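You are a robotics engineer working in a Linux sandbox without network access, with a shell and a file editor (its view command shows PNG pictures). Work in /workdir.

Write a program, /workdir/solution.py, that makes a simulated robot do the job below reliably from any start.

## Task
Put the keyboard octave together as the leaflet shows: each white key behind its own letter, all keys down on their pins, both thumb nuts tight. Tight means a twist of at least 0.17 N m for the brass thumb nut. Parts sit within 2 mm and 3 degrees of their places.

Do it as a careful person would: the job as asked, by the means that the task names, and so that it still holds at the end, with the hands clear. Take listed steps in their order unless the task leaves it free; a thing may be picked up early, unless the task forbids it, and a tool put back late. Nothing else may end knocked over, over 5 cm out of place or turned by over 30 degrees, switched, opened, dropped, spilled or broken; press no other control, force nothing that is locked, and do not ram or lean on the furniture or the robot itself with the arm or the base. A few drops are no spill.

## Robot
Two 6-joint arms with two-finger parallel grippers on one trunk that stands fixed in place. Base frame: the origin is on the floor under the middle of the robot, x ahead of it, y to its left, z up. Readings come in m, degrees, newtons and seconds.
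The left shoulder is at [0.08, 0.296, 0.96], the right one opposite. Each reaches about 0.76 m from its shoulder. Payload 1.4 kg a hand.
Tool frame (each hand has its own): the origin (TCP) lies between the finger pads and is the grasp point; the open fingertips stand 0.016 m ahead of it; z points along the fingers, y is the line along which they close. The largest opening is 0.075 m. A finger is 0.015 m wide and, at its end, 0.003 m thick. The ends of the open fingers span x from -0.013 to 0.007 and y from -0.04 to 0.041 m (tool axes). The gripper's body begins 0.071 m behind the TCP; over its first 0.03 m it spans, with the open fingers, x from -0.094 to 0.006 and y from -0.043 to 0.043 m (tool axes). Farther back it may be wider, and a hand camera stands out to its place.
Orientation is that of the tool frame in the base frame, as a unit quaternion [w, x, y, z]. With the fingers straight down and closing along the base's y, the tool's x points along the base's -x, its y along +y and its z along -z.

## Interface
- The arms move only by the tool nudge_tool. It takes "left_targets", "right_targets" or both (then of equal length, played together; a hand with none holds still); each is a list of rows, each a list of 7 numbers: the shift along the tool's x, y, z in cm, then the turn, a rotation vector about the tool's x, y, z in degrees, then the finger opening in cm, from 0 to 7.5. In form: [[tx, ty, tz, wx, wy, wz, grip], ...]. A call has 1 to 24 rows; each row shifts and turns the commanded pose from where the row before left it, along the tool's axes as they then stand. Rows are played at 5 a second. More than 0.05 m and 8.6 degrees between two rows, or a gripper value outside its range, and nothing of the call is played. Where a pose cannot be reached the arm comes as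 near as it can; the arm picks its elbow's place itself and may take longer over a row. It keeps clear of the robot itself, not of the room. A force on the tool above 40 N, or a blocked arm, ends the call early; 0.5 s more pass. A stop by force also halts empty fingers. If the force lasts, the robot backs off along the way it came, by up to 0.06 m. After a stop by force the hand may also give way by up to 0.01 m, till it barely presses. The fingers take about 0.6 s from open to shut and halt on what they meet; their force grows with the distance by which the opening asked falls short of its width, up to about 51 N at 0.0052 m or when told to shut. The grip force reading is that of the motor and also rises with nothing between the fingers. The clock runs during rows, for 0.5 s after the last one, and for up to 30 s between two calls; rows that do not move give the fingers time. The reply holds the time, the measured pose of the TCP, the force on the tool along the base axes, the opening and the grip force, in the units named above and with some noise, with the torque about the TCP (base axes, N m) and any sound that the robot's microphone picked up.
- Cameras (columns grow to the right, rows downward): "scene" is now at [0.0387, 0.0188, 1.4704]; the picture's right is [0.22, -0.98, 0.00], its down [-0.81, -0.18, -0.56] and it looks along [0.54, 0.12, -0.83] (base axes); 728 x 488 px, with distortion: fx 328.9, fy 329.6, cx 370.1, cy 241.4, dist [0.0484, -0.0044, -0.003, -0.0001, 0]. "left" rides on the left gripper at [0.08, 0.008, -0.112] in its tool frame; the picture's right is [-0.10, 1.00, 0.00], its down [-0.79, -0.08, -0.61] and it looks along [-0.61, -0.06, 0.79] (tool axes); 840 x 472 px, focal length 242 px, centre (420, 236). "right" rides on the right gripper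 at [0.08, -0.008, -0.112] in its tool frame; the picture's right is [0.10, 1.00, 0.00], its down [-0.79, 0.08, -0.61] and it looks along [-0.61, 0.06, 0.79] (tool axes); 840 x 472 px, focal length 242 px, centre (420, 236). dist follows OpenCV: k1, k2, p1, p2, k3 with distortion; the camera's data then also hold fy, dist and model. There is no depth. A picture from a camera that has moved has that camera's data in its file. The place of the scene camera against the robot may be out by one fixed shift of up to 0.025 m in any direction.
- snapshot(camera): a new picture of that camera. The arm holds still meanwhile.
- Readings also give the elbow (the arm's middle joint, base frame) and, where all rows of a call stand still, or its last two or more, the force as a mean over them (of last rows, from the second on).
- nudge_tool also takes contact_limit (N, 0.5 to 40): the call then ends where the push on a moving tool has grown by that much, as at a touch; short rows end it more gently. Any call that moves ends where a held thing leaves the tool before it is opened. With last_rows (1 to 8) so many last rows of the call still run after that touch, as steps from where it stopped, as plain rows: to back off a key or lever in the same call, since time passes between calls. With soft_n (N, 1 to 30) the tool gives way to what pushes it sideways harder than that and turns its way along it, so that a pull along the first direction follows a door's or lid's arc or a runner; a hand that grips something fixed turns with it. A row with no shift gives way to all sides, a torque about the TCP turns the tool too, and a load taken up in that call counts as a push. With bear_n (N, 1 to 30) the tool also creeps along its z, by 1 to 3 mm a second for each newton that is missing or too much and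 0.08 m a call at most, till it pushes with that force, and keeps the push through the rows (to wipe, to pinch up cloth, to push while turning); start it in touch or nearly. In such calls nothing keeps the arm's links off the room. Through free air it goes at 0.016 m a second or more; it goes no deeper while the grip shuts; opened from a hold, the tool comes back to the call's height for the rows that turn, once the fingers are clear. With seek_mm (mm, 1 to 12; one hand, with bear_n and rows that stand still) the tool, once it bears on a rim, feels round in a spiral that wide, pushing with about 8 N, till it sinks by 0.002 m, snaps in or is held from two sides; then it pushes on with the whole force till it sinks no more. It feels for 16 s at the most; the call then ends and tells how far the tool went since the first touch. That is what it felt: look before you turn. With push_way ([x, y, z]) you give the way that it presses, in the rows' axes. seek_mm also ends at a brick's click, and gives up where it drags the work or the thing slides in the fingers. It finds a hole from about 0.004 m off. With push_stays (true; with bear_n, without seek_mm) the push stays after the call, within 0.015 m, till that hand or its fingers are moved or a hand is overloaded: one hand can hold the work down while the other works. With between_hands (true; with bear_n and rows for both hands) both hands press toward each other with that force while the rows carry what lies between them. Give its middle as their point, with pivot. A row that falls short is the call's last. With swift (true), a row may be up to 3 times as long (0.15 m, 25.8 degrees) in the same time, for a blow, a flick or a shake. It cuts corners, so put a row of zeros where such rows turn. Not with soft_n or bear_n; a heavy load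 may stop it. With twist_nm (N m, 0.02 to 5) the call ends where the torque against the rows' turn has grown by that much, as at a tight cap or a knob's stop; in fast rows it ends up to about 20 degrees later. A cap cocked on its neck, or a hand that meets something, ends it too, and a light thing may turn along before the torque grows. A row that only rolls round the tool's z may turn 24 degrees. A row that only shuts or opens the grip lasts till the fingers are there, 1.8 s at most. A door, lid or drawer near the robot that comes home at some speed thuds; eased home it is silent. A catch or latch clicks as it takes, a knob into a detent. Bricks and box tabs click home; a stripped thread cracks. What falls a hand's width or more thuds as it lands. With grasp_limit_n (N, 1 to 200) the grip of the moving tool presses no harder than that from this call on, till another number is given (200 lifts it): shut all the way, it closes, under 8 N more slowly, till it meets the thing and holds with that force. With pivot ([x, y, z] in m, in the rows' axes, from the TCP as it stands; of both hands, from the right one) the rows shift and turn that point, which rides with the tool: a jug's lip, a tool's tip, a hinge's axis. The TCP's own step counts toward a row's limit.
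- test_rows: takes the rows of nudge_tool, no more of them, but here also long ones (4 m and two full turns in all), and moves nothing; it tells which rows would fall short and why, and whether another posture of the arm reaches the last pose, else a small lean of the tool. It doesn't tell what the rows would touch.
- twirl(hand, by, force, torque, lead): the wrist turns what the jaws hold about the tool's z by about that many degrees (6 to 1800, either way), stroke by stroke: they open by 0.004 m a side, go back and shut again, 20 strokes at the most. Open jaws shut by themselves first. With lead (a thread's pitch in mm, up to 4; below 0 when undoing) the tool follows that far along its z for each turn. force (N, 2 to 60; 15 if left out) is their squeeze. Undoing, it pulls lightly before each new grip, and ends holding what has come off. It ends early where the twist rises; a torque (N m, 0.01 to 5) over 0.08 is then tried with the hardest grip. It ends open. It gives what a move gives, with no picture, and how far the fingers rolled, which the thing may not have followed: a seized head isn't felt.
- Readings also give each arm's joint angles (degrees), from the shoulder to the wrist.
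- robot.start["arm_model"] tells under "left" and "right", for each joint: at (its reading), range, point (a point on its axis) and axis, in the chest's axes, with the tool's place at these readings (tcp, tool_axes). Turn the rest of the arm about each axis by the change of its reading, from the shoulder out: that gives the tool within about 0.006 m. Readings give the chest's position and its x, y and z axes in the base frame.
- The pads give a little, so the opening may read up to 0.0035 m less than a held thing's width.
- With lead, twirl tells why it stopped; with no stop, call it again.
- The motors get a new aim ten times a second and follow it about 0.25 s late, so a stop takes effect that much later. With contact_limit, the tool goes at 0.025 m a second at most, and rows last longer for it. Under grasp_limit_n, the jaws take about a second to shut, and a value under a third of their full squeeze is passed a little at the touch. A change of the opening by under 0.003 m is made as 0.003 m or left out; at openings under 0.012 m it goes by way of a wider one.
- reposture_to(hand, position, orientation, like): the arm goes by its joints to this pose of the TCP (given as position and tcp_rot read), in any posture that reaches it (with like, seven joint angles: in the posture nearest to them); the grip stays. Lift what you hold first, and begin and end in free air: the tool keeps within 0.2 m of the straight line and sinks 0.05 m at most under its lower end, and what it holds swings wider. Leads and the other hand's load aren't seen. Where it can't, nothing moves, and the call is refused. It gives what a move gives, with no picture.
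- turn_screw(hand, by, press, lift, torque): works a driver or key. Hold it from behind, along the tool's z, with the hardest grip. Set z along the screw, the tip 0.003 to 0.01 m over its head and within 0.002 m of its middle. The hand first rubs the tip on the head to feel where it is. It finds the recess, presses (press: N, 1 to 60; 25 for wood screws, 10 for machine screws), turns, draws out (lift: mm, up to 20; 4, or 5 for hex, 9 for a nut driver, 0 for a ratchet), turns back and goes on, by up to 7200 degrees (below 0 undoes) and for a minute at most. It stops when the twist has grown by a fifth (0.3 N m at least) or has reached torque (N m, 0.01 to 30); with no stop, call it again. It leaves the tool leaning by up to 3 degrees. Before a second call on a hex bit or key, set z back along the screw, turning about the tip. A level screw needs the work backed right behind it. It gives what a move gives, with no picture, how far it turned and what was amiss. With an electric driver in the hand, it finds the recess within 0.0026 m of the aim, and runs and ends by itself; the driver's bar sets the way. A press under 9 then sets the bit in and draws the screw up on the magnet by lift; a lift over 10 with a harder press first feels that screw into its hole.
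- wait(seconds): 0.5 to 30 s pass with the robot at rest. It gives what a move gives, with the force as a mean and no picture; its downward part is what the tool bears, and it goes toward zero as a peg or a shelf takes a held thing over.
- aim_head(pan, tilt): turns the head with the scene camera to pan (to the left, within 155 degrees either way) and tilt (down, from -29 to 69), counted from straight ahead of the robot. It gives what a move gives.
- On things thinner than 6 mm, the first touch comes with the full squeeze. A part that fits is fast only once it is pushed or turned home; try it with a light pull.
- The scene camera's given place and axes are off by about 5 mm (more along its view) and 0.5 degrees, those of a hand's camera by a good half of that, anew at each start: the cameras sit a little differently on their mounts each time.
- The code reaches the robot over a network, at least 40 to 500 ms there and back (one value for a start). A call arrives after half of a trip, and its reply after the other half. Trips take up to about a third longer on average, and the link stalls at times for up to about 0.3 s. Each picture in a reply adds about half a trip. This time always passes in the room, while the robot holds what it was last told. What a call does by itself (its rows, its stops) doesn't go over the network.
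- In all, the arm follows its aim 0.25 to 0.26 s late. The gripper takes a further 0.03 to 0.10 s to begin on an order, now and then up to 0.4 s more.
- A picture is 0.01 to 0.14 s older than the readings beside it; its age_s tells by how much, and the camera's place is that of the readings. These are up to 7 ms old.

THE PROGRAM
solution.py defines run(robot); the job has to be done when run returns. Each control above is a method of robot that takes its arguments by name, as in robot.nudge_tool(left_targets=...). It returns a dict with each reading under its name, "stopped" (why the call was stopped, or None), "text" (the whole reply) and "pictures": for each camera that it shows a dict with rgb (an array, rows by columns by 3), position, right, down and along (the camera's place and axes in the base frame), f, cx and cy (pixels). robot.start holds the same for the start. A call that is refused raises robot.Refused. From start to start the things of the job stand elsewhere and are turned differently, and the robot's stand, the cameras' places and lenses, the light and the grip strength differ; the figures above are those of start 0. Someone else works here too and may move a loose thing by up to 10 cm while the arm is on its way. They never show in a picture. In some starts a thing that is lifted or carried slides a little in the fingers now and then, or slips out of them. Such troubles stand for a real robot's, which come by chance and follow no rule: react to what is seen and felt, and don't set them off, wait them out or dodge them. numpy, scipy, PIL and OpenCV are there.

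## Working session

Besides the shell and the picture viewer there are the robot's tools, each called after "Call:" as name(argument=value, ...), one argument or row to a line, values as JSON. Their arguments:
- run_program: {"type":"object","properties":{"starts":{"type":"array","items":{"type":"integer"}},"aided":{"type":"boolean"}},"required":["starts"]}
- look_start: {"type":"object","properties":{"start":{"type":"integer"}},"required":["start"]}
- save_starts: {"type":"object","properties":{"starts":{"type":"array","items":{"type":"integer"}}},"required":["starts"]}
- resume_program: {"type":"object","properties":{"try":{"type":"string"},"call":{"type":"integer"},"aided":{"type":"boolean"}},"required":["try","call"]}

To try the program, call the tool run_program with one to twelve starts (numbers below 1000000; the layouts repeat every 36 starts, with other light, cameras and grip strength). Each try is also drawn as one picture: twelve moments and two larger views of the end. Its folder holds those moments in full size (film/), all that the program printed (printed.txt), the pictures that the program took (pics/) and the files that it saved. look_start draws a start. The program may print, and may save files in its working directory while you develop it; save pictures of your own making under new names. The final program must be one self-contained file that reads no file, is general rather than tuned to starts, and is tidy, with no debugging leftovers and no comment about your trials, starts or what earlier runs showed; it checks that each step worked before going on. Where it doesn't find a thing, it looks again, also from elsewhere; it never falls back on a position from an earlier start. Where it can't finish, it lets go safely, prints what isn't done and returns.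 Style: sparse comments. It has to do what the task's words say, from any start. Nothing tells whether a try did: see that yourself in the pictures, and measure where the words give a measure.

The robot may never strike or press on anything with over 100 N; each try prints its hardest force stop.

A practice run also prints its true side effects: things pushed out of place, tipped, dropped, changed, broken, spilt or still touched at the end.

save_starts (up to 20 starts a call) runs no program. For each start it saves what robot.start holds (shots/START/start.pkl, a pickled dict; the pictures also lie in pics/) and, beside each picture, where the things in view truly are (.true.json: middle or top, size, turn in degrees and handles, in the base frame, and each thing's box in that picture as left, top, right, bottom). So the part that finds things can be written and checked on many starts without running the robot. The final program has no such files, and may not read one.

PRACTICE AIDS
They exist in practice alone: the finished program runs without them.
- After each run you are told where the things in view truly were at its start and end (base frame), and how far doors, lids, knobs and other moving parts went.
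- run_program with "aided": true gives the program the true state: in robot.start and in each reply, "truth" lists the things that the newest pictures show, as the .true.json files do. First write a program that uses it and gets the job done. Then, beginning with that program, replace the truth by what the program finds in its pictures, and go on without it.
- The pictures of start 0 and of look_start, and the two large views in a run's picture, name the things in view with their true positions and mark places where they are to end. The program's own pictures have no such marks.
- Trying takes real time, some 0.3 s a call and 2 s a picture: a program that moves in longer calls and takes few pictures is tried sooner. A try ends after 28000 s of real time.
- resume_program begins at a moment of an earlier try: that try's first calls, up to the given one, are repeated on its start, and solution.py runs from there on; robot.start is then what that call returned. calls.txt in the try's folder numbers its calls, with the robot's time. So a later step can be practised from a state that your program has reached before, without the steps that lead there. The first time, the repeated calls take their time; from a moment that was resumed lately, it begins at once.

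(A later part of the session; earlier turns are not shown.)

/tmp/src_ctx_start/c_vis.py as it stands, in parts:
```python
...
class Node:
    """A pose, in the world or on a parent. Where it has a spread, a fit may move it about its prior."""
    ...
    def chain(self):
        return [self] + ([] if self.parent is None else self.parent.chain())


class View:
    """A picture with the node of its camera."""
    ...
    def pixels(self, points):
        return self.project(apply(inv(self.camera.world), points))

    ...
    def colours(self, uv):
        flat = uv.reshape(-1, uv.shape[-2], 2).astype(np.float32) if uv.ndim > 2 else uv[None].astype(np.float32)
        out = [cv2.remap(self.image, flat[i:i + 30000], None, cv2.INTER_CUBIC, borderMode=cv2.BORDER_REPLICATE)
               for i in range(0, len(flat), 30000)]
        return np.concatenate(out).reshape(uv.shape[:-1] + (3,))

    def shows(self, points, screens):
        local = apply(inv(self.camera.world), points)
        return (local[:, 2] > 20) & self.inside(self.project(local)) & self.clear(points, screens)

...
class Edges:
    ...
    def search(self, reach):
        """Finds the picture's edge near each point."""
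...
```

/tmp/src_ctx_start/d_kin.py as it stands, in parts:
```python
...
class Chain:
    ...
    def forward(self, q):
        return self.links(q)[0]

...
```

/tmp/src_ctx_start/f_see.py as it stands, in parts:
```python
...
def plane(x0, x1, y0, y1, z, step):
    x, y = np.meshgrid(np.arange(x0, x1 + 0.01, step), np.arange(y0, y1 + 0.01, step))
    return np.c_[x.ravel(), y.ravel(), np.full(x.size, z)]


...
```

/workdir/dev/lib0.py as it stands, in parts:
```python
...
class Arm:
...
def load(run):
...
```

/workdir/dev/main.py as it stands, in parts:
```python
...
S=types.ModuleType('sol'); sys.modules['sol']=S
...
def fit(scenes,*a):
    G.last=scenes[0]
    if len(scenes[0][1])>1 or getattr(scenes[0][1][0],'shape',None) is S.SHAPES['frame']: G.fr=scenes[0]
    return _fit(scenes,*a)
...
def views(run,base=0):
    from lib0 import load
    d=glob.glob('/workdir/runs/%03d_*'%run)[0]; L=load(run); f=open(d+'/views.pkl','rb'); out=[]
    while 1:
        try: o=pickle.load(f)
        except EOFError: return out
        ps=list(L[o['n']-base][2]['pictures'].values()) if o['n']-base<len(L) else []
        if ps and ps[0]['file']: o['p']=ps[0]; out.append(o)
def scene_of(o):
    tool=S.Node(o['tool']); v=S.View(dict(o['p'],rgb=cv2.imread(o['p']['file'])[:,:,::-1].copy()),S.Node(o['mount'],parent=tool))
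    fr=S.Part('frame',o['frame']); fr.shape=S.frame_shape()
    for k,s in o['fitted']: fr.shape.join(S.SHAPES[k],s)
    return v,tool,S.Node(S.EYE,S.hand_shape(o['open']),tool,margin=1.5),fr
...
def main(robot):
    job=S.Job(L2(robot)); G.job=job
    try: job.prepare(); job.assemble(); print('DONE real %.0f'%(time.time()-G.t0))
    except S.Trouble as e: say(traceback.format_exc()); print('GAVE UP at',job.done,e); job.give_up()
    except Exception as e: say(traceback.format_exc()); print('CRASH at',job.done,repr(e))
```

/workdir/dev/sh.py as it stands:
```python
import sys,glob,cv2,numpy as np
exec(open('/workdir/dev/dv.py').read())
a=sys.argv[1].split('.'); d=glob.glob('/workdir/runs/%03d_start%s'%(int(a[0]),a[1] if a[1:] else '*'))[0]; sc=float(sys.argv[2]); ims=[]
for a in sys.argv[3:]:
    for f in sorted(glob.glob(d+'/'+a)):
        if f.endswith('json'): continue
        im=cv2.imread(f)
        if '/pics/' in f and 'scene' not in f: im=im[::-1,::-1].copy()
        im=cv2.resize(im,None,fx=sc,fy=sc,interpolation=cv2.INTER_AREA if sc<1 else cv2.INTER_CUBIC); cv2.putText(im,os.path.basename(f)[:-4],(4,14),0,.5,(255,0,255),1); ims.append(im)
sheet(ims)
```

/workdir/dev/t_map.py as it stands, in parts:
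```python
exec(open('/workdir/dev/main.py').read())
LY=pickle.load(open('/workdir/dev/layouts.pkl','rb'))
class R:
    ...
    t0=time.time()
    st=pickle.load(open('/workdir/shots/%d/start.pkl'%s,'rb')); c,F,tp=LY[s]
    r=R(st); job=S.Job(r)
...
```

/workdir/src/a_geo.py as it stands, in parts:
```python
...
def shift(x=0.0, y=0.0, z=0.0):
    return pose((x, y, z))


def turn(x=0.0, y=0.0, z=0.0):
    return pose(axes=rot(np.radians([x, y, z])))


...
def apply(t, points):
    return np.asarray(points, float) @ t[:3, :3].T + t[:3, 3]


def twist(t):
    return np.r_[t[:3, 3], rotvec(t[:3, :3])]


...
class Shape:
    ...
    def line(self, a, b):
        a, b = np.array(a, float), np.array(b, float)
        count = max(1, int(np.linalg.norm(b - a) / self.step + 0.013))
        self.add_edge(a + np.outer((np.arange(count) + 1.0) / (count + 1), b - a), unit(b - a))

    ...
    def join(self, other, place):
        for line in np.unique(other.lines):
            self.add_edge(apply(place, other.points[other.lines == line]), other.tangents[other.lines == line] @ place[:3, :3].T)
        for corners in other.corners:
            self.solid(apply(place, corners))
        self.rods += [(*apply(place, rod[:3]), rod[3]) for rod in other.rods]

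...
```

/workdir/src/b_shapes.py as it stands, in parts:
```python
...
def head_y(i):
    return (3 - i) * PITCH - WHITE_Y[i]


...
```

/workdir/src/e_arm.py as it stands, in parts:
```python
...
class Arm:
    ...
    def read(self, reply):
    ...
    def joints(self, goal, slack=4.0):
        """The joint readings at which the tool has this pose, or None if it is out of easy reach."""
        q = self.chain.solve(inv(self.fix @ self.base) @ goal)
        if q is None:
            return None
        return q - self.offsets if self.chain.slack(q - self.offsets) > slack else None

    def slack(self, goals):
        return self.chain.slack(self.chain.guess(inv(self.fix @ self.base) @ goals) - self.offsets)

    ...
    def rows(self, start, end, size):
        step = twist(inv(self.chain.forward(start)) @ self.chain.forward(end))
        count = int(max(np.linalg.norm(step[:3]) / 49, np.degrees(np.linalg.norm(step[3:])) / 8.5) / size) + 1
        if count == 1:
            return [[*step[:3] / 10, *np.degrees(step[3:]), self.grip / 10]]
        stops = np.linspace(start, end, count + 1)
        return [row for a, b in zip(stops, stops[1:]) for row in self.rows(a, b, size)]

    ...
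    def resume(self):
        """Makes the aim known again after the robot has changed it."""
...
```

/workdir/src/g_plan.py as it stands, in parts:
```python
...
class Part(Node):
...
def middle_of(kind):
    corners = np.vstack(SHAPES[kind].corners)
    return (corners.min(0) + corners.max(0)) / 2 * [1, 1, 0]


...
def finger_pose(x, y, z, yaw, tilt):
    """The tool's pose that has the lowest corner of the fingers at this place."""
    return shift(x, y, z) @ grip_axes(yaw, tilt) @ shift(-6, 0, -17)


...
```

View /tmp/a.png

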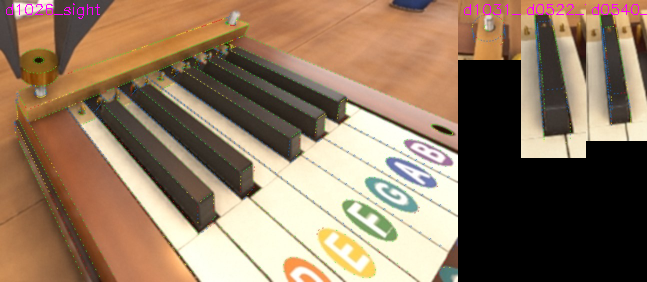

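```bash
cd /workdir; cat src/c_vis.py | sed -n 1,266p
```

```text
# ---------------------------------------------------------------- fitting shapes to pictures

GLARE = -0.17  # pixels by which an edge seems to lie toward its dark side
ROUGHNESS = 0.3  # mm by which a shape may be out for each pixel that an edge may be out


class Node:
    """A pose, in the world or on a parent. Where it has a spread, a fit may move it about its prior."""

    def __init__(self, local, shape=None, parent=None, sigma=None, margin=0.0, weight=1.0):
        self.local, self.shape, self.parent, self.sigma = local.copy(), shape, parent, sigma
        self.prior, self.margin, self.weight = local.copy(), margin, weight
        self.cov, self.seen, self.score = None, 0, 0.0

    @property
    def world(self):
        return self.local if self.parent is None else self.parent.world @ self.local

    def chain(self):
        return [self] + ([] if self.parent is None else self.parent.chain())


class View:
    """A picture with the node of its camera."""

    def __init__(self, picture, camera):
        self.camera, self.rgb, self.glare, self.slopes = camera, np.asarray(picture["rgb"]), GLARE, {}
        self.focal = np.array([picture["f"], picture.get("fy", picture["f"])], float)
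        self.centre = np.array([picture["cx"], picture["cy"]], float) - 0.5
        self.dist = np.array(picture.get("dist", [0] * 5), float)
        self.size = np.array(self.rgb.shape[1::-1])
        self.image = cv2.GaussianBlur(self.rgb.astype(np.float32), (0, 0), 0.6)

    def project(self, points):
        """Pixels of points that are given in the camera's axes."""
        xy = points[..., :2] / np.maximum(points[..., 2:], 1.0)
        if self.dist.any():
            k1, k2, p1, p2, k3 = self.dist
            x, y = np.clip(xy[..., 0], -2, 2), np.clip(xy[..., 1], -2, 2)
            r = x * x + y * y
            gain = 1 + r * (k1 + r * (k2 + r * k3))
            xy = np.stack([x * gain + 2 * p1 * x * y + p2 * (r + 2 * x * x),
                           y * gain + p1 * (r + 2 * y * y) + 2 * p2 * x * y], -1)
        return xy * self.focal + self.centre

    def pixels(self, points):
        return self.project(apply(inv(self.camera.world), points))

    def landing(self, points, moves):
        """Columns and rows of world points after each of these moves."""
        moves = (inv(self.camera.world) @ moves).astype(np.float32)
        points = points.astype(np.float32) @ moves[:, :3, :3].transpose(0, 2, 1) + moves[:, None, :3, 3]
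        uv = np.clip(np.round(self.project(points)).astype(int), 0, self.size - 1)
        return uv[..., 0], uv[..., 1]

    def inside(self, uv, border=4):
        return ((uv >= border) & (uv <= self.size - 1 - border)).all(-1)

    def colours(self, uv):
        flat = uv.reshape(-1, uv.shape[-2], 2).astype(np.float32) if uv.ndim > 2 else uv[None].astype(np.float32)
        out = [cv2.remap(self.image, flat[i:i + 30000], None, cv2.INTER_CUBIC, borderMode=cv2.BORDER_REPLICATE)
               for i in range(0, len(flat), 30000)]
        return np.concatenate(out).reshape(uv.shape[:-1] + (3,))

    def shows(self, points, screens):
        local = apply(inv(self.camera.world), points)
        return (local[:, 2] > 20) & self.inside(self.project(local)) & self.clear(points, screens)

    def tints(self, table, screens=()):
        """Lightness, red over green and green over blue, as logarithms against the colour at these table points."""
        base = np.median(self.colours(self.pixels(table[self.shows(table, screens)])), axis=0)
        mix = np.array([[1 / 3, 1 / 3, 1 / 3], [1, -1, 0], [0, 1, -1]], np.float32)
        return np.log((np.maximum(self.image, 0) + 6) / (base + 6)) @ mix.T

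    def clear(self, points, bodies, own=None):
        """Which of these world points no body hides."""
        eye, free = self.camera.world[:3, 3], np.ones(len(points), bool)
        for body in bodies:
            back = inv(body.world)
            margin = body.margin if body.margin and body is not own else -0.08
            free[free] = ~body.shape.hides(apply(back, eye), apply(back, points[free]), margin)
        return free


class Edges:
    """The edge points of some bodies that a view shows."""

    def __init__(self, view, bodies, screens=()):
        self.view, self.bodies = view, bodies
        eye, parts = view.camera.world[:3, 3], []
        for index, body in enumerate(bodies):
            points, tangents, lines = body.shape.edges(apply(inv(body.world), eye))
            world = apply(body.world, points)
            local = apply(inv(view.camera.world), world)
            keep = (local[:, 2] > 20) & view.inside(view.project(local)) & (world[:, 2] > TABLE - 15)
            keep[keep] = view.clear(world[keep], list(bodies) + list(screens), body)
            parts.append((points[keep], tangents[keep], lines[keep] + 10000 * index, np.nonzero(keep)[0]))
        self.points, self.tangents, self.lines, self.index = (np.concatenate(p) for p in zip(*parts))
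        self.owner = self.lines // 10000
        self.place()
        lines = np.unique(self.lines, return_inverse=True)[1]
        self.share = (np.bincount(lines, self.density)[lines] + 2) ** -0.5
        self.room = np.full(len(self.uv), 99.0)
        if len(self.uv) > 1:
            i, j = cKDTree(self.uv).query_pairs(9.0, output_type="ndarray").T
            gap = self.uv[j] - self.uv[i]
            across = np.abs((gap * self.normal[i]).sum(1))
            rival = (self.lines[i] != self.lines[j]) & (np.abs((self.normal[i] * self.normal[j]).sum(1)) > 0.85)
            rival &= (across > 0.4) & ((gap ** 2).sum(1) - across ** 2 < 16)
            for side in (i, j):
                np.minimum.at(self.room, side[rival], across[rival])

    def place(self):
        self.world, tangents = np.empty_like(self.points), np.empty_like(self.points)
        for index, body in enumerate(self.bodies):
            mine = self.owner == index
            self.world[mine] = apply(body.world, self.points[mine])
            tangents[mine] = self.tangents[mine] @ body.world[:3, :3].T
        self.uv = self.view.pixels(self.world)
        along = self.view.pixels(self.world + tangents) - self.uv
        self.density = np.clip(np.linalg.norm(along, axis=1) * 0.8, 0.1, 1.0)
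        self.normal = unit(along)[:, ::-1] * [-1, 1]
        self.noise = np.hypot(0.9, ROUGHNESS * self.view.focal[0] / apply(inv(self.view.camera.world), self.world)[:, 2])

    def profiles(self, reach):
        """Colour change across each edge, at half-pixel steps and pooled with its neighbours on the line."""
        steps = np.arange(-reach - 1.0, reach + 1.01, 0.5)
        across = self.uv[:, None] + steps[:, None] * self.normal[:, None]
        along = self.normal[:, None, ::-1] * [1, -1]
        colour = sum(self.view.colours(across + s * along) for s in (-1.0, 0.0, 1.0)) / 3
        slope = (colour[:, 2:] - colour[:, :-2]) * (160 / (colour[:, 1:-1].mean(2, keepdims=True) + 60)) ** 0.5
        linked = ((np.diff(self.lines) == 0) & (np.diff(self.index) == 1))[:, None, None]
        pooled, count = slope.copy(), np.ones((len(slope), 1, 1))
        pooled[1:] += 0.6 * linked * slope[:-1]
        pooled[:-1] += 0.6 * linked * slope[1:]
        count[1:] += 0.6 * linked
        count[:-1] += 0.6 * linked
        self.light = (pooled / count).mean(2)
        return steps[1:-1], np.linalg.norm(pooled / count, axis=2)

    def search(self, reach):
        """Finds the picture's edge near each point."""
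        if not len(self.uv):
            self.target, self.trust, self.polarity, self.strength = self.uv, np.zeros(0), np.zeros(0), np.zeros(0)
            return
        steps, slope = self.profiles(reach)
        peak = (slope[:, 1:-1] >= slope[:, :-2]) & (slope[:, 1:-1] > slope[:, 2:])
        width = np.minimum(0.7 * reach, np.maximum(0.45 * self.room, 0.35 * reach))[:, None]
        merit = peak * np.sqrt(slope[:, 1:-1]) * np.exp(-0.5 * (steps[1:-1] / width) ** 2)
        best, rows = merit.argmax(1) + 1, np.arange(len(slope))
        before, top, after = (slope[rows, best + k] for k in (-1, 0, 1))
        offset = steps[best] + 0.25 * np.clip((before - after) / np.minimum(before - 2 * top + after, -1e-6), -1, 1)
        self.strength = top * (merit.max(1) > 0)
        self.polarity = np.clip(self.light[rows, best] / 25, -1, 1)
        self.target = self.uv + offset[:, None] * self.normal
        self.trust = self.strength ** 2 / (self.strength ** 2 + 64) * self.density
        self.trust *= np.clip((self.room - 1.5) / 2.5, 0.05, 1) * np.array([b.weight for b in self.bodies])[self.owner]

    def misses(self):
        return ((self.target - self.uv) * self.normal).sum(1) - self.view.glare * self.polarity

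    def jacobian(self, free):
        gradient = np.stack([((self.view.pixels(self.world + 0.1 * e) - self.uv) * self.normal).sum(1) * 10
                             for e in np.eye(3)], 1)
        out = np.zeros((len(self.uv), 6 * len(free)))
        for k, node in enumerate(free):
            sign = np.array([node in b.chain() for b in self.bodies], float)[self.owner]
            sign -= node in self.view.camera.chain()
            if sign.any():
                t = node.world
                g = gradient @ t[:3, :3]
                out[:, 6 * k:6 * k + 6] = sign[:, None] * np.c_[g, np.cross(apply(inv(t), self.world), g)]
        return out


def fit(scenes, reaches=(5, 3, 2, 1.5)):
    """Moves the free nodes till the edges match. Scenes are (view, bodies, screens)."""
    free = []
    for view, bodies, _ in scenes:
        for node in view.camera.chain() + [n for b in bodies for n in b.chain()]:
            if node.sigma is not None and node not in free:
                free.append(node)
    views = [scene[0] for scene in scenes]
    stiffness = np.concatenate([n.sigma for n in free] + [np.full(len(views), 0.1)]) ** -2.0
    for reach in reaches:
        sets = [Edges(*scene) for scene in scenes]
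        for edges in sets:
            edges.search(reach)
        for width in (0.8 * reach, 0.5 * reach, 0.3 * reach):
            normal = np.diag(stiffness)
            pull = -stiffness * np.concatenate([twist(inv(n.prior) @ n.local) for n in free]
                                               + [[view.glare - GLARE for view in views]])
            for edges, own in zip(sets, np.eye(len(sets))):
                miss, jac = edges.misses(), np.c_[edges.jacobian(free), np.outer(edges.polarity, own)]
                weight = edges.trust / edges.noise ** 2 / (1 + (miss / width / edges.noise) ** 2) ** 2
                normal = normal + jac.T @ (jac * weight[:, None])
                pull = pull + jac.T @ (weight * miss)
            steps = np.linalg.solve(normal, pull)
            for node, step in zip(free, steps[:-len(views)].reshape(-1, 6)):
                node.local = node.local @ untwist(step)
            for edges, step in zip(sets, steps[-len(views):]):
                edges.view.glare += step
                edges.place()
    cov = np.linalg.inv(normal)
    for k, node in enumerate(free):
        node.cov = cov[6 * k:6 * k + 6, 6 * k:6 * k + 6]
    for body in {b for edges in sets for b in edges.bodies}:
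        body.seen, body.score = 0.0, np.zeros(2)
    for edges in sets:
        count = edges.density * np.clip((edges.room - 1.5) / 2.5, 0.05, 1)
        match = (np.abs(edges.misses()) < 0.9 * edges.noise) * np.clip((edges.strength - 2) / 5, 0, 1)
        for index, body in enumerate(edges.bodies):
            mine = edges.owner == index
            body.seen += count[mine].sum()
            body.score += np.array([match[mine], np.ones(mine.sum())]) @ (count * edges.share)[mine]
    for body in {b for edges in sets for b in edges.bodies}:
        body.score = body.score[0] / max(body.score[1], 0.3)
    return sets


def slope_maps(view, blur):
    """Edge strength of the picture for eight directions."""
    if blur in view.slopes:
        return view.slopes[blur]
    image = cv2.GaussianBlur(np.sqrt(view.image + 8), (0, 0), 0.6)
    gx, gy = cv2.Sobel(image, -1, 1, 0) / 8, cv2.Sobel(image, -1, 0, 1) / 8
    xx, xy, yy = (gx * gx).sum(2), (gx * gy).sum(2), (gy * gy).sum(2)
    maps = []
    for a in np.arange(8) * np.pi / 8:
        power = np.cos(a) ** 2 * xx + 2 * np.cos(a) * np.sin(a) * xy + np.sin(a) ** 2 * yy
        share = power / (xx + yy + 1e-6)
        maps.append(cv2.GaussianBlur((power / (power + 0.12) * share ** 2).astype(np.float32), (0, 0), blur))
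    view.slopes = {blur: np.stack(maps)}
    return view.slopes[blur]


def merits(maps, edges, moves):
    """How well the edge points would lie on the picture's edges after each of these moves in the world."""
    weight = edges.density * edges.share * np.clip((edges.room - 1.0) / 2.5, 0.2, 1)
    way = np.round(np.arctan2(edges.normal[:, 1], edges.normal[:, 0]) / (np.pi / 8)).astype(int) % 8
    u, v = edges.view.landing(edges.world, moves)
    return maps[way, v, u] @ weight / max(weight.sum(), 1e-6)


def moves_about(centre, steps):
    """Moves in the world, from rows of shifts (mm) and turns (degrees) in the axes of the pose centre."""
    moves = np.tile(EYE, (len(steps), 1, 1))
    moves[:, :3, 3], moves[:, :3, :3] = steps[:, :3], Rotation.from_rotvec(steps[:, 3:], degrees=True).as_matrix()
    return centre @ moves @ inv(centre)


def grid(*spans):
    """All combinations of (reach, step) along six axes."""
    axes = [np.arange(-(reach // step), reach // step + 1) * step if reach else [0.0] for reach, step in spans]
    return np.stack(np.meshgrid(*axes), -1).reshape(-1, 6)


def peaks(steps, values, gap, count):
    """The best rows of steps that differ by gap somewhere."""
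    out, values = [], values.copy()
    while len(out) < count and values.max() > -np.inf:
        out.append(values.argmax())
        values[(np.abs(steps - steps[out[-1]]) < gap).all(1)] = -np.inf
    return out
```

```bash
cd /workdir; python dev/sh.py 28.3 1.5 'd0522_insp*' 'd0540_insp*' 'd0631_insp*' 'd0726_insp*' 'd0479_insp*'
```

```text
(no output)
```

View /tmp/a.png

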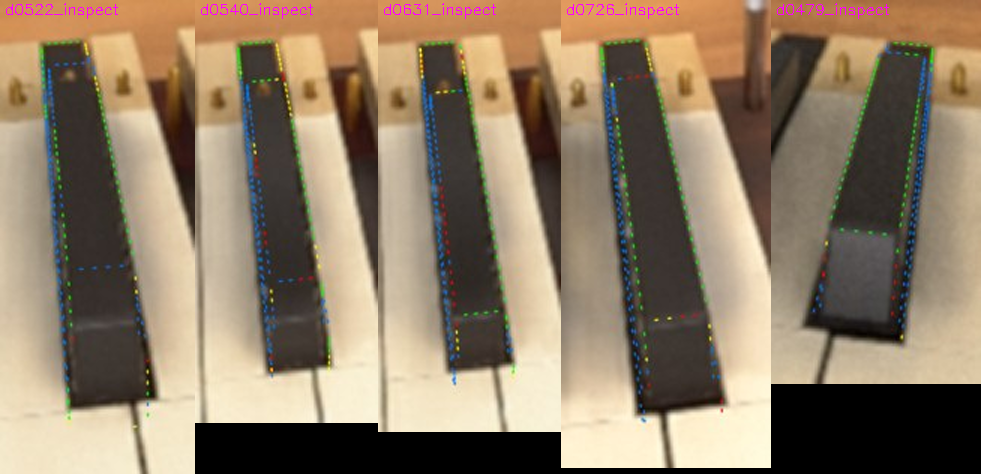

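```bash
cd /workdir; sed -i "s#^    d=glob.glob('/workdir/runs/%03d_\*'%run)\[0\]; L=load(run);#    d=rundir(run); L=load(d);#" dev/main.py; cat >> dev/main.py <<'E'
def rundir(run):
    a=str(run).split('.'); return glob.glob('/workdir/runs/%03d_start%s'%(int(a[0]),a[1] if a[1:] else '*'))[0]
E
cat > /tmp/hue.py <<'E'
exec(open('/workdir/dev/main.py').read())
for run in sys.argv[1:]:
    out={}
    for o in views(run):
        if o['what']!='locate': continue
        v,tool,hand,fr=scene_of(o)
        ks=[(np.linalg.norm(S.apply(w,S.middle_of(k))[:2]-o['tool'][:2,3]),k,w) for k,w in o['loose']]
        d,k,w=min(ks,key=lambda x:x[0])
        if k not in S.LETTERS or not v.shows(S.apply(w,[(S.DOT_X,0,17)]),[hand])[0]: continue
        y=S.head_y(S.LETTERS.index(k))
        spots=(S.plane(-4,4,-4,4,16,2)+(S.DOT_X,y,0),S.plane(-92,-82,-4,4,16,2)+(0,y,0))
        dot,white=(v.colours(v.pixels(S.apply(w,s))).mean(0) for s in spots)
        r,g,b=np.log(dot+6)-np.log(white+6)
        out.setdefault(k,[]).append('%d(%d,%d,%d/%d,%d,%d)%s'%(np.degrees(np.arctan2(g-b,r-g)),*dot,*white,''.join('v' if v.shows(S.apply(w,s),[hand]).all() else 'H' for s in spots)))
    for k in out: print(run,k,*out[k][:4])
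E
python /tmp/hue.py 28.1 28.2 28.3 28.4
cat > /tmp/ins.py <<'E'
exec(open('/workdir/dev/main.py').read())
import re
for run in sys.argv[1:]:
    ns={int(l.split()[0]):l for l in open(rundir(run)+'/trace.txt') if 'inspect=' in l}
    for o in views(run):
        if o['n'] not in ns or o['what']!='sight' or o['n']>1000: continue
        v,tool,hand,fr=scene_of(o); k,s=o['fitted'][-1]; others=[S.Node(o['frame'],S.SHAPES['frame'])]+[S.Node(o['frame']@b,S.SHAPES[a]) for a,b in o['fitted'][:-1]]
        r=[]
        for dz,pitch in((0,0),(-4,0),(0,-4),(-8,0)):
            p=S.Part(k,o['frame']@s@S.shift(z=dz)@S.turn(y=pitch)); p.sigma=S.PLAY*[2,2,2,1,2,2]
            S.fit([(v,[p],others+[hand])],(2,1.5)); r.append('%.2f/%d'%(p.score,p.seen))
        print(run,k,*r,ns[o['n']].split('=')[1].strip())
E
python /tmp/ins.py 28.3
```

```text
28.1 C -16(203,150,142/227,220,192)vv -19(219,163,157/254,250,219)vv
28.1 D 14(233,192,164/244,238,213)vv 8(231,194,167/254,247,219)vv 11(227,188,161/242,236,210)vv 11(221,181,157/233,228,205)vv
28.2 C -22(222,163,150/252,237,197)vv -18(216,157,143/241,228,190)vv
28.2 D 12(244,202,162/244,230,190)vv 9(229,185,149/221,208,172)Hv 12(228,183,145/220,207,171)vv 12(220,176,140/211,199,164)Hv
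28.3 C -9(235,171,162/254,254,228)vv -15(215,153,145/237,227,198)vv
28.3 D 13(232,184,150/232,215,182)Hv 15(226,179,147/214,199,171)vv 12(231,181,147/228,211,179)vv 13(236,186,152/234,218,184)vv
28.3 E 74(253,230,158/254,245,211)Hv 73(236,212,159/232,217,186)vv
28.3 F 156(179,204,169/254,251,222)Hv 157(165,187,156/231,223,199)vv
28.3 G -152(172,205,203/254,248,224)vv -163(180,214,213/254,254,241)vv
28.3 A -111(145,152,176/232,215,182)vv
28.3 B -81(206,188,200/248,232,199)Hv -87(212,196,203/250,233,198)vv
28.4 C -14(195,147,145/221,221,202)Hv -14(198,150,148/224,224,205)vv
28.4 D 24(227,191,161/226,228,209)Hv 19(231,198,171/229,232,213)Hv
28.4 E 77(243,232,166/243,247,233)Hv 73(248,238,187/249,253,238)vv
28.4 F 161(158,190,162/231,230,210)vv
28.4 G -147(142,176,183/227,227,206)vv -147(108,134,140/180,180,164)vv -150(151,190,198/223,228,212)Hv -152(139,178,186/210,215,200)vv
28.4 A -110(151,167,202/236,236,217)Hv -108(152,168,207/248,249,229)vv -110(152,169,202/233,233,215)Hv -110(150,168,206/240,242,224)vv
28.4 B -71(209,200,220/246,248,231)vv
28.3 C 0.98/108 0.35/128 0.53/163 0.42/132 [0.07 0.03 1.15 0.28 0.04 0.09] 0.99
28.3 D 0.99/127 0.46/124 0.42/127 0.39/124 [ 0.03 -0.03  0.16 -0.12  0.14 -0.1 ] 0.99
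28.3 E 0.99/169 0.56/151 0.56/157 0.48/132 [-0.14  0.03  1.01  0.74  0.24 -0.06] 0.97
28.3 E 0.98/183 0.77/167 0.57/167 0.45/147 [-0.13  0.15  0.62  0.24  0.29  0.26] 0.98
28.3 F 1.00/172 0.62/154 0.64/150 0.36/126 [ 0.01 -0.21  0.99 -0.55  0.28 -0.23] 1.00
28.3 F 0.99/179 0.50/181 0.45/168 0.33/147 [ 0.03 -0.15  0.6  -0.46  0.17 -0.19] 0.98
28.3 G 1.00/136 0.50/147 0.59/153 0.48/129 [ 0.    0.03  1.24  0.15  0.45 -0.14] 1.00
28.3 G 0.98/197 0.67/171 0.54/167 0.42/147 [ 0.02 -0.08  0.73  0.27  0.26 -0.  ] 0.95
28.3 A 0.97/105 0.55/98 0.44/90 0.40/110 [ 0.14  0.25  1.13  0.02 -0.04  0.16] 0.99
28.3 B 1.00/153 0.50/134 0.62/138 0.41/116 [-0.32 -0.03  1.58  0.21  0.4  -0.07] 1.00
28.3 B 0.97/173 0.70/169 0.68/169 0.45/147 [-0.06  0.05  0.39  0.63  0.24  0.15] 0.95
28.3 black 0.79/60 0.53/62 0.65/65 0.27/66 [-0.11 -0.13  0.51  0.13  0.2   0.2 ] 0.90
28.3 black 0.75/51 0.57/56 0.60/58 0.37/64 [-0.02 -0.13  0.47 -0.06  0.   -0.06] 0.76
28.3 black 0.59/70 0.33/64 0.37/71 0.31/59 [-0.5   0.04  3.1   0.85  6.16 -0.33] 0.73
28.3 black 0.66/59 0.28/79 0.54/87 0.42/74 [-0.3   0.13  2.62  0.8   9.02 -0.21] 0.68
28.3 black 0.69/55 0.56/79 0.37/86 0.45/76 [-0.36 -0.04  1.14  0.24  6.35  0.3 ] 0.76
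28.3 black 0.80/57 0.28/80 0.62/86 0.40/76 [-0.29 -0.02  2.26  0.67  8.49 -0.21] 0.69
28.3 black 0.88/62 0.29/66 0.36/68 0.41/72 [-0.19  0.02  0.79 -0.1   1.52 -0.16] 0.85
28.3 black 0.81/56 0.35/56 0.20/86 0.28/78 [-0.33 -0.01  2.69  0.2   6.16 -0.07] 0.75
28.3 black 0.78/55 0.62/81 0.61/89 0.25/76 [-0.17 -0.03  1.17  0.31  1.69  0.17] 0.72
28.3 black 0.87/57 0.31/81 0.61/88 0.19/76 [-0.28 -0.01  2.71  0.42  5.98 -0.05] 0.75
28.3 black 0.66/57 0.34/62 0.44/70 0.27/63 [-0.29  0.    1.56  0.33  2.05 -0.12] 0.76
28.3 black 0.75/58 0.33/81 0.21/88 0.20/76 [-0.34 -0.01  2.53  0.4   6.12 -0.11] 0.78
28.3 black 0.76/58 0.28/82 0.61/88 0.37/77 [-0.27 -0.01  2.48  0.22  5.55  0.02] 0.73
28.3 black 0.81/58 0.44/82 0.24/88 0.36/76 [-0.15 -0.05  0.91  0.24  1.37  0.04] 0.81
28.3 black 0.83/60 0.52/64 0.61/65 0.24/67 [-0.09 -0.19 -0.18 -0.14  0.3  -0.13] 0.86
28.3 black 0.77/61 0.34/67 0.36/74 0.31/64 [ 0.   -0.05  0.85 -0.08  0.98  0.04] 0.81
28.3 black 0.88/58 0.49/60 0.64/61 0.21/75 [-0.06 -0.3   0.57  0.17  0.65  0.27] 0.88
28.3 cheek 0.98/128 0.47/123 0.66/114 0.39/118 [-0.17  0.11  1.38  0.06  0.53  0.14] 0.98
28.3 cheek 0.97/158 0.83/156 0.56/151 0.46/153 [-0.06 -0.14 -1.1  -0.04 -0.07  0.05] 0.95
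28.3 cheek 0.87/129 0.39/128 0.49/124 0.37/126 [-0.35  0.03  1.3   0.03  0.01 -0.21] 1.00
28.3 rail 0.98/144 0.56/146 0.57/131 0.35/134 [-0.33  0.06  0.78 -0.21  0.02 -0.01] 0.99
```

```bash
cd /workdir; cat > /tmp/hue2.py <<'E'
exec(open('/workdir/dev/main.py').read())
def hue(v,k,w):
    y=S.head_y(S.LETTERS.index(k))
    spots=(S.plane(-4.5,4.5,-4.5,4.5,16,1.5)+(S.DOT_X,y,0),S.plane(-92,-84,-5,5,16,2)+(0,y,0))
    dot,white=(v.colours(v.pixels(S.apply(w,s))).mean(0) for s in spots)
    r,g,b=dot/white
    return (np.degrees(np.arctan2(g-b,r-g))+45)%360-45
out={k:[] for k in S.LETTERS}
for run in '28.1 28.2 28.3 28.4'.split():
    for o in views(run):
        if o['what']!='locate': continue
        v,tool,hand,fr=scene_of(o)
        d,k,w=min([(np.linalg.norm(S.apply(w,S.middle_of(k))[:2]-o['tool'][:2,3]),k,w) for k,w in o['loose']],key=lambda x:x[0])
        if k in S.LETTERS and v.shows(S.apply(w,[(S.DOT_X,0,17)]),[hand])[0]: out[k].append(hue(v,k,w))
for k in out: print('hand',k,np.percentile(out[k],[0,10,50,90,100]).round())
LY=pickle.load(open('/workdir/dev/layouts.pkl','rb')); out={k:[] for k in S.LETTERS}
for s in range(36):
    st=pickle.load(open('/workdir/shots/%d/start.pkl'%s,'rb')); c,F,tp=LY[s]; v=S.View(st['pictures']['scene'],S.Node(c))
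    for k,T in tp:
        if k in range(7):
            p=S.Part(S.LETTERS[k],T); p.sigma=S.ON_TABLE; S.fit([(v,[p],[])],(2,1.5))
            if p.score>.8: out[p.kind].append(hue(v,p.kind,p.world))
for k in out: print('scene',k,len(out[k]),np.percentile(out[k],[0,10,50,90,100]).round())
E
python /tmp/hue2.py; grep -n "class Chain" -A75 src/d_kin.py
```

```text
hand C [-15. -14. -11.  -9.  -6.]
hand D [10. 13. 21. 23. 30.]
hand E [70. 70. 72. 75. 75.]
hand F [151. 152. 152. 157. 158.]
hand G [195. 201. 209. 215. 215.]
hand A [252. 252. 253. 253. 254.]
hand B [279. 280. 282. 287. 289.]
scene C 18 [-8. -7. -4.  1.  7.]
scene D 12 [18. 19. 27. 51. 57.]
scene E 24 [66. 66. 70. 78. 87.]
scene F 26 [133. 140. 147. 156. 163.]
scene G 9 [170. 178. 201. 205. 209.]
scene A 15 [242. 245. 256. 263. 272.]
scene B 22 [282. 283. 290. 300. 303.]
23:class Chain:
24-    """The kinematics of one arm. Joint angles are in degrees."""
25-
26-    def __init__(self, model, chest):
27-        self.at, self.range = np.array(model["at"])[JOINTS], np.array(model["range"])[JOINTS]
28-        self.points = apply(chest, np.array(model["point"])[JOINTS] * 1000)
29-        self.axes = unit(np.array(model["axis"], float)[JOINTS]) @ chest[:3, :3].T
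30-        self.tool = chest @ pose(np.array(model["tcp"]) * 1000,
31-                                 Rotation.from_matrix(np.array(model["tool_axes"]).T).as_matrix())
32-        self.points[4] += self.axes[4] * ((self.points[5] - self.points[4]) @ self.axes[4])
33-
34-    def links(self, q):
35-        """The tool's pose, with the point and the axis of each joint."""
36-        t, points, axes = np.eye(4), np.empty((6, 3)), np.empty((6, 3))
37-        for i, angle in enumerate(np.radians(q - self.at)):
38-            points[i], axes[i] = t[:3, :3] @ self.points[i] + t[:3, 3], t[:3, :3] @ self.axes[i]
39-            r = rot(self.axes[i] * angle)
40-            t = t @ pose(self.points[i] - r @ self.points[i], r)
41-        return t @ self.tool, points, axes
42-
43-    def forward(self, q):
44-        return self.links(q)[0]
45-
46-    def rates(self, q, point=None):
47-        """Shift of a point on the tool and turn of the tool, both per degree of each joint."""
48-        t, points, axes = self.links(q)
49-        arms = (t[:3, 3] if point is None else point) - points
50-        return np.vstack([np.cross(axes, arms).T, axes.T]) * np.pi / 180
51-
52-    def guess(self, goals):
53-        """Joint angles for many poses in closed form, with the elbow up. They are nan out of reach."""
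54-        home, base = self.points, self.points[0]
55-        way = (goals @ np.r_[apply(inv(self.tool), home[4]), 1])[:, :3] - base
56-        radial, home_radial = unit(way * [1, 1, 0]), unit((home[4] - base) * [1, 1, 0])
57-        flat = lambda v, r: (v * r).sum(-1) + 1j * v[..., 2]
58-        about = lambda i, angles: Rotation.from_rotvec(np.outer(np.nan_to_num(angles), self.axes[i])).as_matrix()
59-        upper, fore = flat(home[2] - home[1], home_radial), flat(home[3] - home[2], home_radial)
60-        pitch = np.exp(1j * np.angle(flat(goals[:, :3, 2], radial) / flat(self.tool[:3, 2], home_radial)))
61-        span = flat(way, radial) - flat(home[1] - base, home_radial) - flat(home[4] - home[3], home_radial) * pitch
62-        cosine = (abs(span) ** 2 + abs(upper) ** 2 - abs(fore) ** 2) / (2 * abs(span) * abs(upper))
63-        lifted = span / abs(span) * abs(upper) * np.exp(1j * np.arccos(np.clip(cosine, -1, 1)))
64-        q = np.zeros((len(goals), 6))
65-        q[:, 0] = np.arctan2(np.cross(home_radial, radial) @ self.axes[0], radial @ home_radial)
66-        q[:, 1:4] = -np.diff(np.angle([1 + 0 * span, lifted / upper, (span - lifted) / fore, pitch]), axis=0).T
67-        left = (about(0, q[:, 0]) @ about(1, q[:, 1:4].sum(1))).transpose(0, 2, 1) @ goals[:, :3, :3]
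68-        for i, column in ((4, 2), (5, 0)):
69-            have, want = np.cross(self.axes[i], self.tool[:3, column]), np.cross(self.axes[i], left[:, :, column])
70-            q[:, i] = np.arctan2(np.cross(have, want) @ self.axes[i], want @ have)
71-            left = about(i, -q[:, i]) @ left
72-        q = np.degrees(q) + self.at
73-        q[:, 3::2] = wrap(q[:, 3::2])
74-        return np.where(np.abs(cosine[:, None]) < 1, q, np.nan)
75-
76-    def solve(self, goal, start=None):
77-        """Joint angles for a pose, or None."""
78-        q = self.guess(goal[None])[0] if start is None else np.array(start, float)
79-        for _ in range(0 if np.isnan(q[0]) else 25):
80-            t = self.forward(q)
81-            miss = np.r_[goal[:3, 3] - t[:3, 3], cv2.Rodrigues(goal[:3, :3] @ t[:3, :3].T)[0][:, 0] * 200]
82-            if np.abs(miss).max() < 0.005:
83-                return q
84-            jac = self.rates(q) * np.array([1, 1, 1, 200, 200, 200])[:, None]
85-            step = np.linalg.solve(jac.T @ jac + 1e-3 * np.eye(6), jac.T @ miss)
86-            q = q + step * min(1.0, 20 / np.abs(step).max())
87-        return None
88-
89-    def slack(self, q):
90-        """Degrees that are left to the nearest end of a joint's range, or to the stretched elbow."""
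91-        return np.nan_to_num(np.minimum(np.minimum(q - self.range[:, 0], self.range[:, 1] - q).min(-1),
92-                                        (q[..., 2] - STRETCHED) / 1.5), nan=-1.0)
```

```bash
cd /workdir; cat > solution.py <<'E'
exec(open('/workdir/dev/main.py').read())
def run(robot):
    job=S.Job(robot); out=[]; rng=np.random.default_rng(0)
    for h in job.hands: h.resume()
    for n in range(260):
        h=job.hands[n%2]; side=1-2*(n%2)
        y,yaw,tilt,z=rng.uniform(-300,600)*side,rng.uniform(-110,110),rng.uniform(5,50),rng.choice([4,50,90])
        ps=[S.finger_pose(x,y,740+z,yaw,tilt) for x in range(440,130,-15)]
        ok=h.slack(np.array(ps))>3
        ps=[p for p,k in zip(ps,ok) if k]
        if len(ps)<3 or ps[-1][0,3]>330: continue
        here=h.chain.forward(h.aim); rows=[]
        for p in ps:
            s=S.twist(S.inv(here)@p); rows.append([*s[:3]/10,*np.degrees(s[3:]),6.0]); here=p
        try: r=robot.test_rows(**{h.name+'_targets':np.array(rows).tolist()})
        except robot.Refused as e: print(e); continue
        out.append((h.name,y,yaw,tilt,z,ps,[h.joints(p,0) for p in ps],{k:v for k,v in r.items() if k!='pictures'}))
    pickle.dump(out,open('reach.pkl','wb')); print(len(out))
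E
```

```text
(no output)
```

Call:
run_program(
  starts=[4],
)

```text
start 4: the program ran to its end; ended at 60 s after 201 calls; force stops 0; side effects: none; picture: runs/029_start4/film.png
truly, at the start (base frame, m): red dot key middle [0.33, 0.343, 0.748], turned -90.0 degrees; orange dot key middle [0.581, 0.426, 0.748], turned -106.0 degrees; yellow dot key middle [0.359, 0.442, 0.748], turned -94.0 degrees; green dot key middle [0.329, 0.29, 0.748], turned -100.0 degrees; teal dot key middle [0.52, 0.336, 0.748], turned 86.0 degrees; blue dot key middle [0.5, 0.286, 0.748], turned -94.0 degrees; purple dot key middle [0.33, 0.396, 0.748], turned -90.0 degrees; black key middle [0.384, -0.054, 0.754], turned -93.0 degrees; black key middle [0.331, -0.099, 0.754], turned -92.0 degrees; black key middle [0.323, -0.136, 0.754], turned -93.0 degrees; black key middle [0.287, -0.178, 0.754], turned -93.0 degrees; black key middle [0.395, -0.252, 0.754], turned -103.0 degrees; cheek block middle [0.586, 0.11, 0.751], turned 175.0 degrees; cheek block middle [0.593, -0.194, 0.751], turned 16.0 degrees; stop rail middle [0.307, 0.086, 0.746], turned -76.0 degrees; brass thumb nut middle [0.527, -0.112, 0.747], turned -120.0 degrees
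truly, at the end (base frame, m): red dot key middle [0.33, 0.343, 0.748], turned -90.0 degrees; orange dot key middle [0.581, 0.426, 0.748], turned -106.0 degrees; yellow dot key middle [0.359, 0.442, 0.748], turned -94.0 degrees; green dot key middle [0.329, 0.29, 0.748], turned -100.0 degrees; teal dot key middle [0.52, 0.336, 0.748], turned 86.0 degrees; blue dot key middle [0.5, 0.286, 0.748], turned -94.0 degrees; purple dot key middle [0.33, 0.396, 0.748], turned -90.0 degrees; black key middle [0.384, -0.054, 0.754], turned -93.0 degrees; black key middle [0.331, -0.099, 0.754], turned -92.0 degrees; black key middle [0.323, -0.136, 0.754], turned -93.0 degrees; black key middle [0.287, -0.178, 0.754], turned -93.0 degrees; black key middle [0.395, -0.252, 0.754], turned -103.0 degrees; cheek block middle [0.586, 0.11, 0.751], turned 175.0 degrees; cheek block middle [0.593, -0.194, 0.751], turned 16.0 degrees; stop rail middle [0.307, 0.086, 0.746], turned -76.0 degrees; brass thumb nut middle [0.527, -0.112, 0.747], turned -120.0 degrees
199
```

```bash
cd /workdir; python - <<'E'
import pickle,glob
o=pickle.load(open(glob.glob('runs/029*/reach.pkl')[0],'rb'))
for e in o[:5]: print(e[0],[round(float(x)) for x in e[1:5]],len(e[5]),list(e[7]),e[7]['text'][:700]); print()
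E
```

```text
left [273, -51, 7, 4] 20 ['stopped', 'text', 'left hand would fall short'] left hand would fall short: row 16, 17, 18, 19, 20 (row 16: the arm would meet the robot's body; short by 0.011 m and 0.0 degrees; no clear posture reaches the last pose from here)

left [357, 10, 47, 4] 8 ['stopped', 'text', 'every row is in reach'] every row is in reach

left [357, -71, 44, 4] 11 ['stopped', 'text', 'every row is in reach'] every row is in reach

right [30, -17, 6, 50] 21 ['stopped', 'text', 'right hand would fall short'] right hand would fall short: row 18, 19, 20, 21 (row 18: the arm would meet the robot's body; short by 0.006 m and 0.0 degrees; no clear posture reaches the last pose from here)

right [-45, 109, 49, 50] 21 ['stopped', 'text', 'right hand would fall short'] right hand would fall short: row 17, 18, 19, 20, 21 (row 17: the arm would meet the robot's body; short by 0.013 m and 0.0 degrees; no clear posture reaches the last pose from here)
```

```bash
cd /workdir; cat > /tmp/r.py <<'E'
exec(open('/workdir/dev/main.py').read())
import re,matplotlib; matplotlib.use('Agg')
E
cat > /tmp/r.py <<'E'
exec(open('/workdir/dev/main.py').read())
import re
o=pickle.load(open(glob.glob('runs/029*/reach.pkl')[0],'rb'))
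st=pickle.load(open('shots/4/start.pkl','rb'))
class R: start=st
arms={n:S.Arm(R,n) for n in('left','right')}
D=[];why={}
for name,y,yaw,tilt,z,ps,qs,r in o:
    m=re.search(r'short: row ([\d, ]+) \(row \d+: ([^;]*)',r['text']); bad=[int(x)-1 for x in m.group(1).split(',')] if m else []
    if m: why[m.group(2)]=why.get(m.group(2),0)+1
    if 0 in bad: print('first bad',name,round(y),round(yaw),round(tilt),z,bad,m.group(2)); continue
    for i,p in enumerate(ps):
        D.append((name,p,qs[i],i in bad,bad and i==bad[0]))
        if i in bad: break
print(why,len(D))
pickle.dump(D,open('/tmp/D.pkl','wb'))
im=np.full((500,1300,3),255,np.uint8)
for name,p,q,b,f in sorted(D,key=lambda d:d[3]):
    a=arms[name]; s=1 if name=='left' else -1
    pts=np.vstack([S.apply(p,[(0,0,0),(0,0,-100),(0,0,-185)]),S.apply(p@a.mount,[(0,0,-10)])]); k=pts[:,0].argmin(); w=pts[k]
    cv2.circle(im,(int(600-w[1]*s),int(400-w[0])),3 if b else 1,[(0,0,255),(0,0,255),(0,160,0),(255,0,0)][k] if b else (170,170,170),-1)
for x in range(0,400,50): cv2.putText(im,str(x),(0,400-x),0,.4,(0,0,0)); cv2.line(im,(30,400-x),(50,400-x),(0,0,0))
for y in range(-600,601,100): cv2.putText(im,str(y),(590-y,490),0,.4,(0,0,0))
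cv2.imwrite('/tmp/a.png',im[:,:1050])
E
python /tmp/r.py
```

```text
first bad right 220 106 31 50 [0, 1, 2, 3, 4, 5, 6, 7, 8, 9, 10, 11, 12, 13] the arm would meet the other arm
first bad right 289 47 37 50 [0, 1, 2, 3, 4, 5, 6, 7, 8, 9, 10, 11] the arm would meet the other arm
first bad left -232 -27 20 4 [0, 1, 2, 3, 4, 5, 6] the arm would meet the robot's body
first bad right 144 -25 18 50 [0, 1, 2, 3, 4, 5, 6, 7, 8, 9, 10, 11, 12, 13, 14] the arm would meet the other arm
{"the arm would meet the robot's body": 159, 'the arm would meet the other arm': 5} 2875
```

View /tmp/a.png

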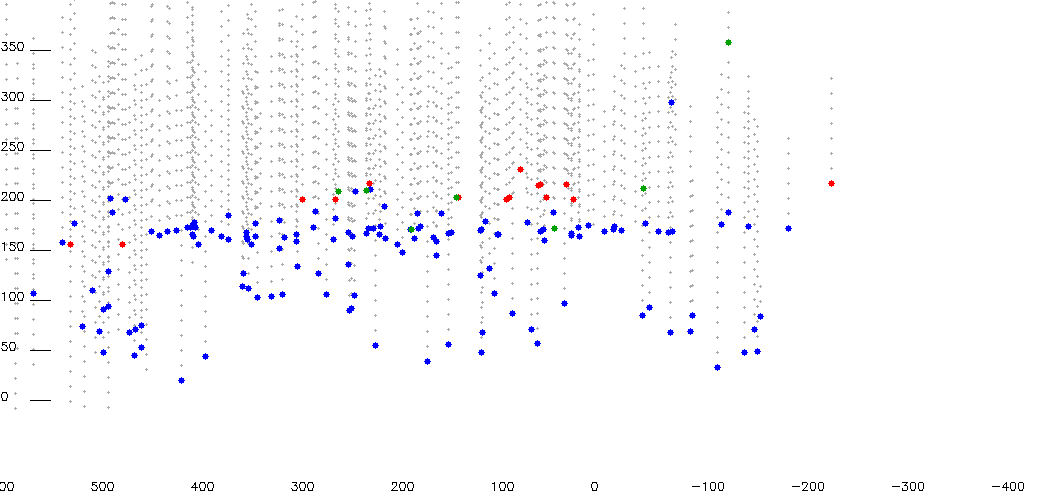

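```bash
cd /workdir; cat > /tmp/r2.py <<'E'
exec(open('/workdir/dev/main.py').read())
D=pickle.load(open('/tmp/D.pkl','rb')); st=pickle.load(open('shots/4/start.pkl','rb'))
class R: start=st
arms={n:S.Arm(R,n) for n in('left','right')}
bad=np.array([d[3] for d in D])
P=np.array([S.apply(d[1],[(80,0,-112),(-35,45,-85),(-35,-45,-85),(0,0,0),(-45,0,-160)]) for d in D])
for Z in (860,880,900,920,940,1000):
    g=np.where(P[...,2]<Z,P[...,0],999).min(1)
    print(Z,'bad',np.percentile(g[bad],[10,50,80,90,95,98,100]).round(),'good',np.percentile(g[~bad],[0,1,3,10]).round())
g=P[...,0].min(1)
for i in np.nonzero(bad&(g>185))[0]: print(D[i][0],D[i][1][:3,3],P[i,:,0],P[i,:,2],D[i][2])
E
python /tmp/r2.py
```

```text
860 bad [163. 184. 215. 227. 272. 301. 378.] good [  3.  85. 142. 200.]
880 bad [154. 179. 199. 215. 216. 224. 356.] good [ -2.  71. 124. 192.]
900 bad [110. 173. 185. 199. 200. 210. 352.] good [ -2.  61. 106. 179.]
920 bad [ 85. 170. 183. 188. 200. 202. 352.] good [ -2.  60. 101. 166.]
940 bad [ 76. 167. 177. 183. 185. 189. 352.] good [ -2.  58.  92. 151.]
1000 bad [ 76. 165. 177. 182. 185. 188. 352.] good [ -2.  58.  92. 148.]
right [378.1  176.25 807.8 ] [296.37 337.66 405.31 378.1  353.56] [867.75 899.17 899.17 807.8  969.79] [56.83 60.41 54.86 36.33 93.87  7.13]
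left [298.08 425.9  805.81] [188.74 239.12 293.2  298.08 226.86] [821.   888.61 888.61 805.81 946.12] [-22.98  -3.03 169.31 -33.56 100.34   9.42]
right [ 285.84 -302.86  761.19] [185.32 297.03 239.14 285.84 239.65] [802.51 850.14 850.14 761.19 916.06] [ 12.42   7.61 164.11 -16.38 118.49  46.11]
right [ 289.94 -451.46  762.03] [188.37 313.6  274.15 289.94 279.67] [840.6  853.85 853.85 762.03 927.84] [-33.78  16.73 143.2    0.59  87.39  -7.33]
left [300.71  17.32 807.33] [188.31 260.15 305.47 300.71 252.31] [852.26 896.89 896.89 807.33 963.81] [ 58.96  31.3  107.03  41.09 125.4   89.01]
right [230.4  -79.84 761.92] [254.85 187.39 275.52 230.4  236.21] [828.26 853.7  853.7  761.92 925.63] [ 46.79  17.34 142.67   4.56  69.25 -52.07]
right [283.65 -81.82 805.69] [185.65 285.7  222.81 283.65 218.51] [818.96 887.92 887.92 805.69 944.73] [ 61.54  31.38 113.69  52.35 136.49 113.4 ]
right [407.01 251.42 806.15] [356.24 351.61 435.11 407.01 375.88] [826.79 890.48 890.48 806.15 949.9 ] [56.21 68.22 47.49 19.08 81.49 -8.34]
right [ 245.91 -267.05  761.96] [185.   289.97 216.52 245.91 248.03] [850.47 853.   853.   761.96 928.13] [  9.71   6.3  155.83  11.52 103.    63.69]
```

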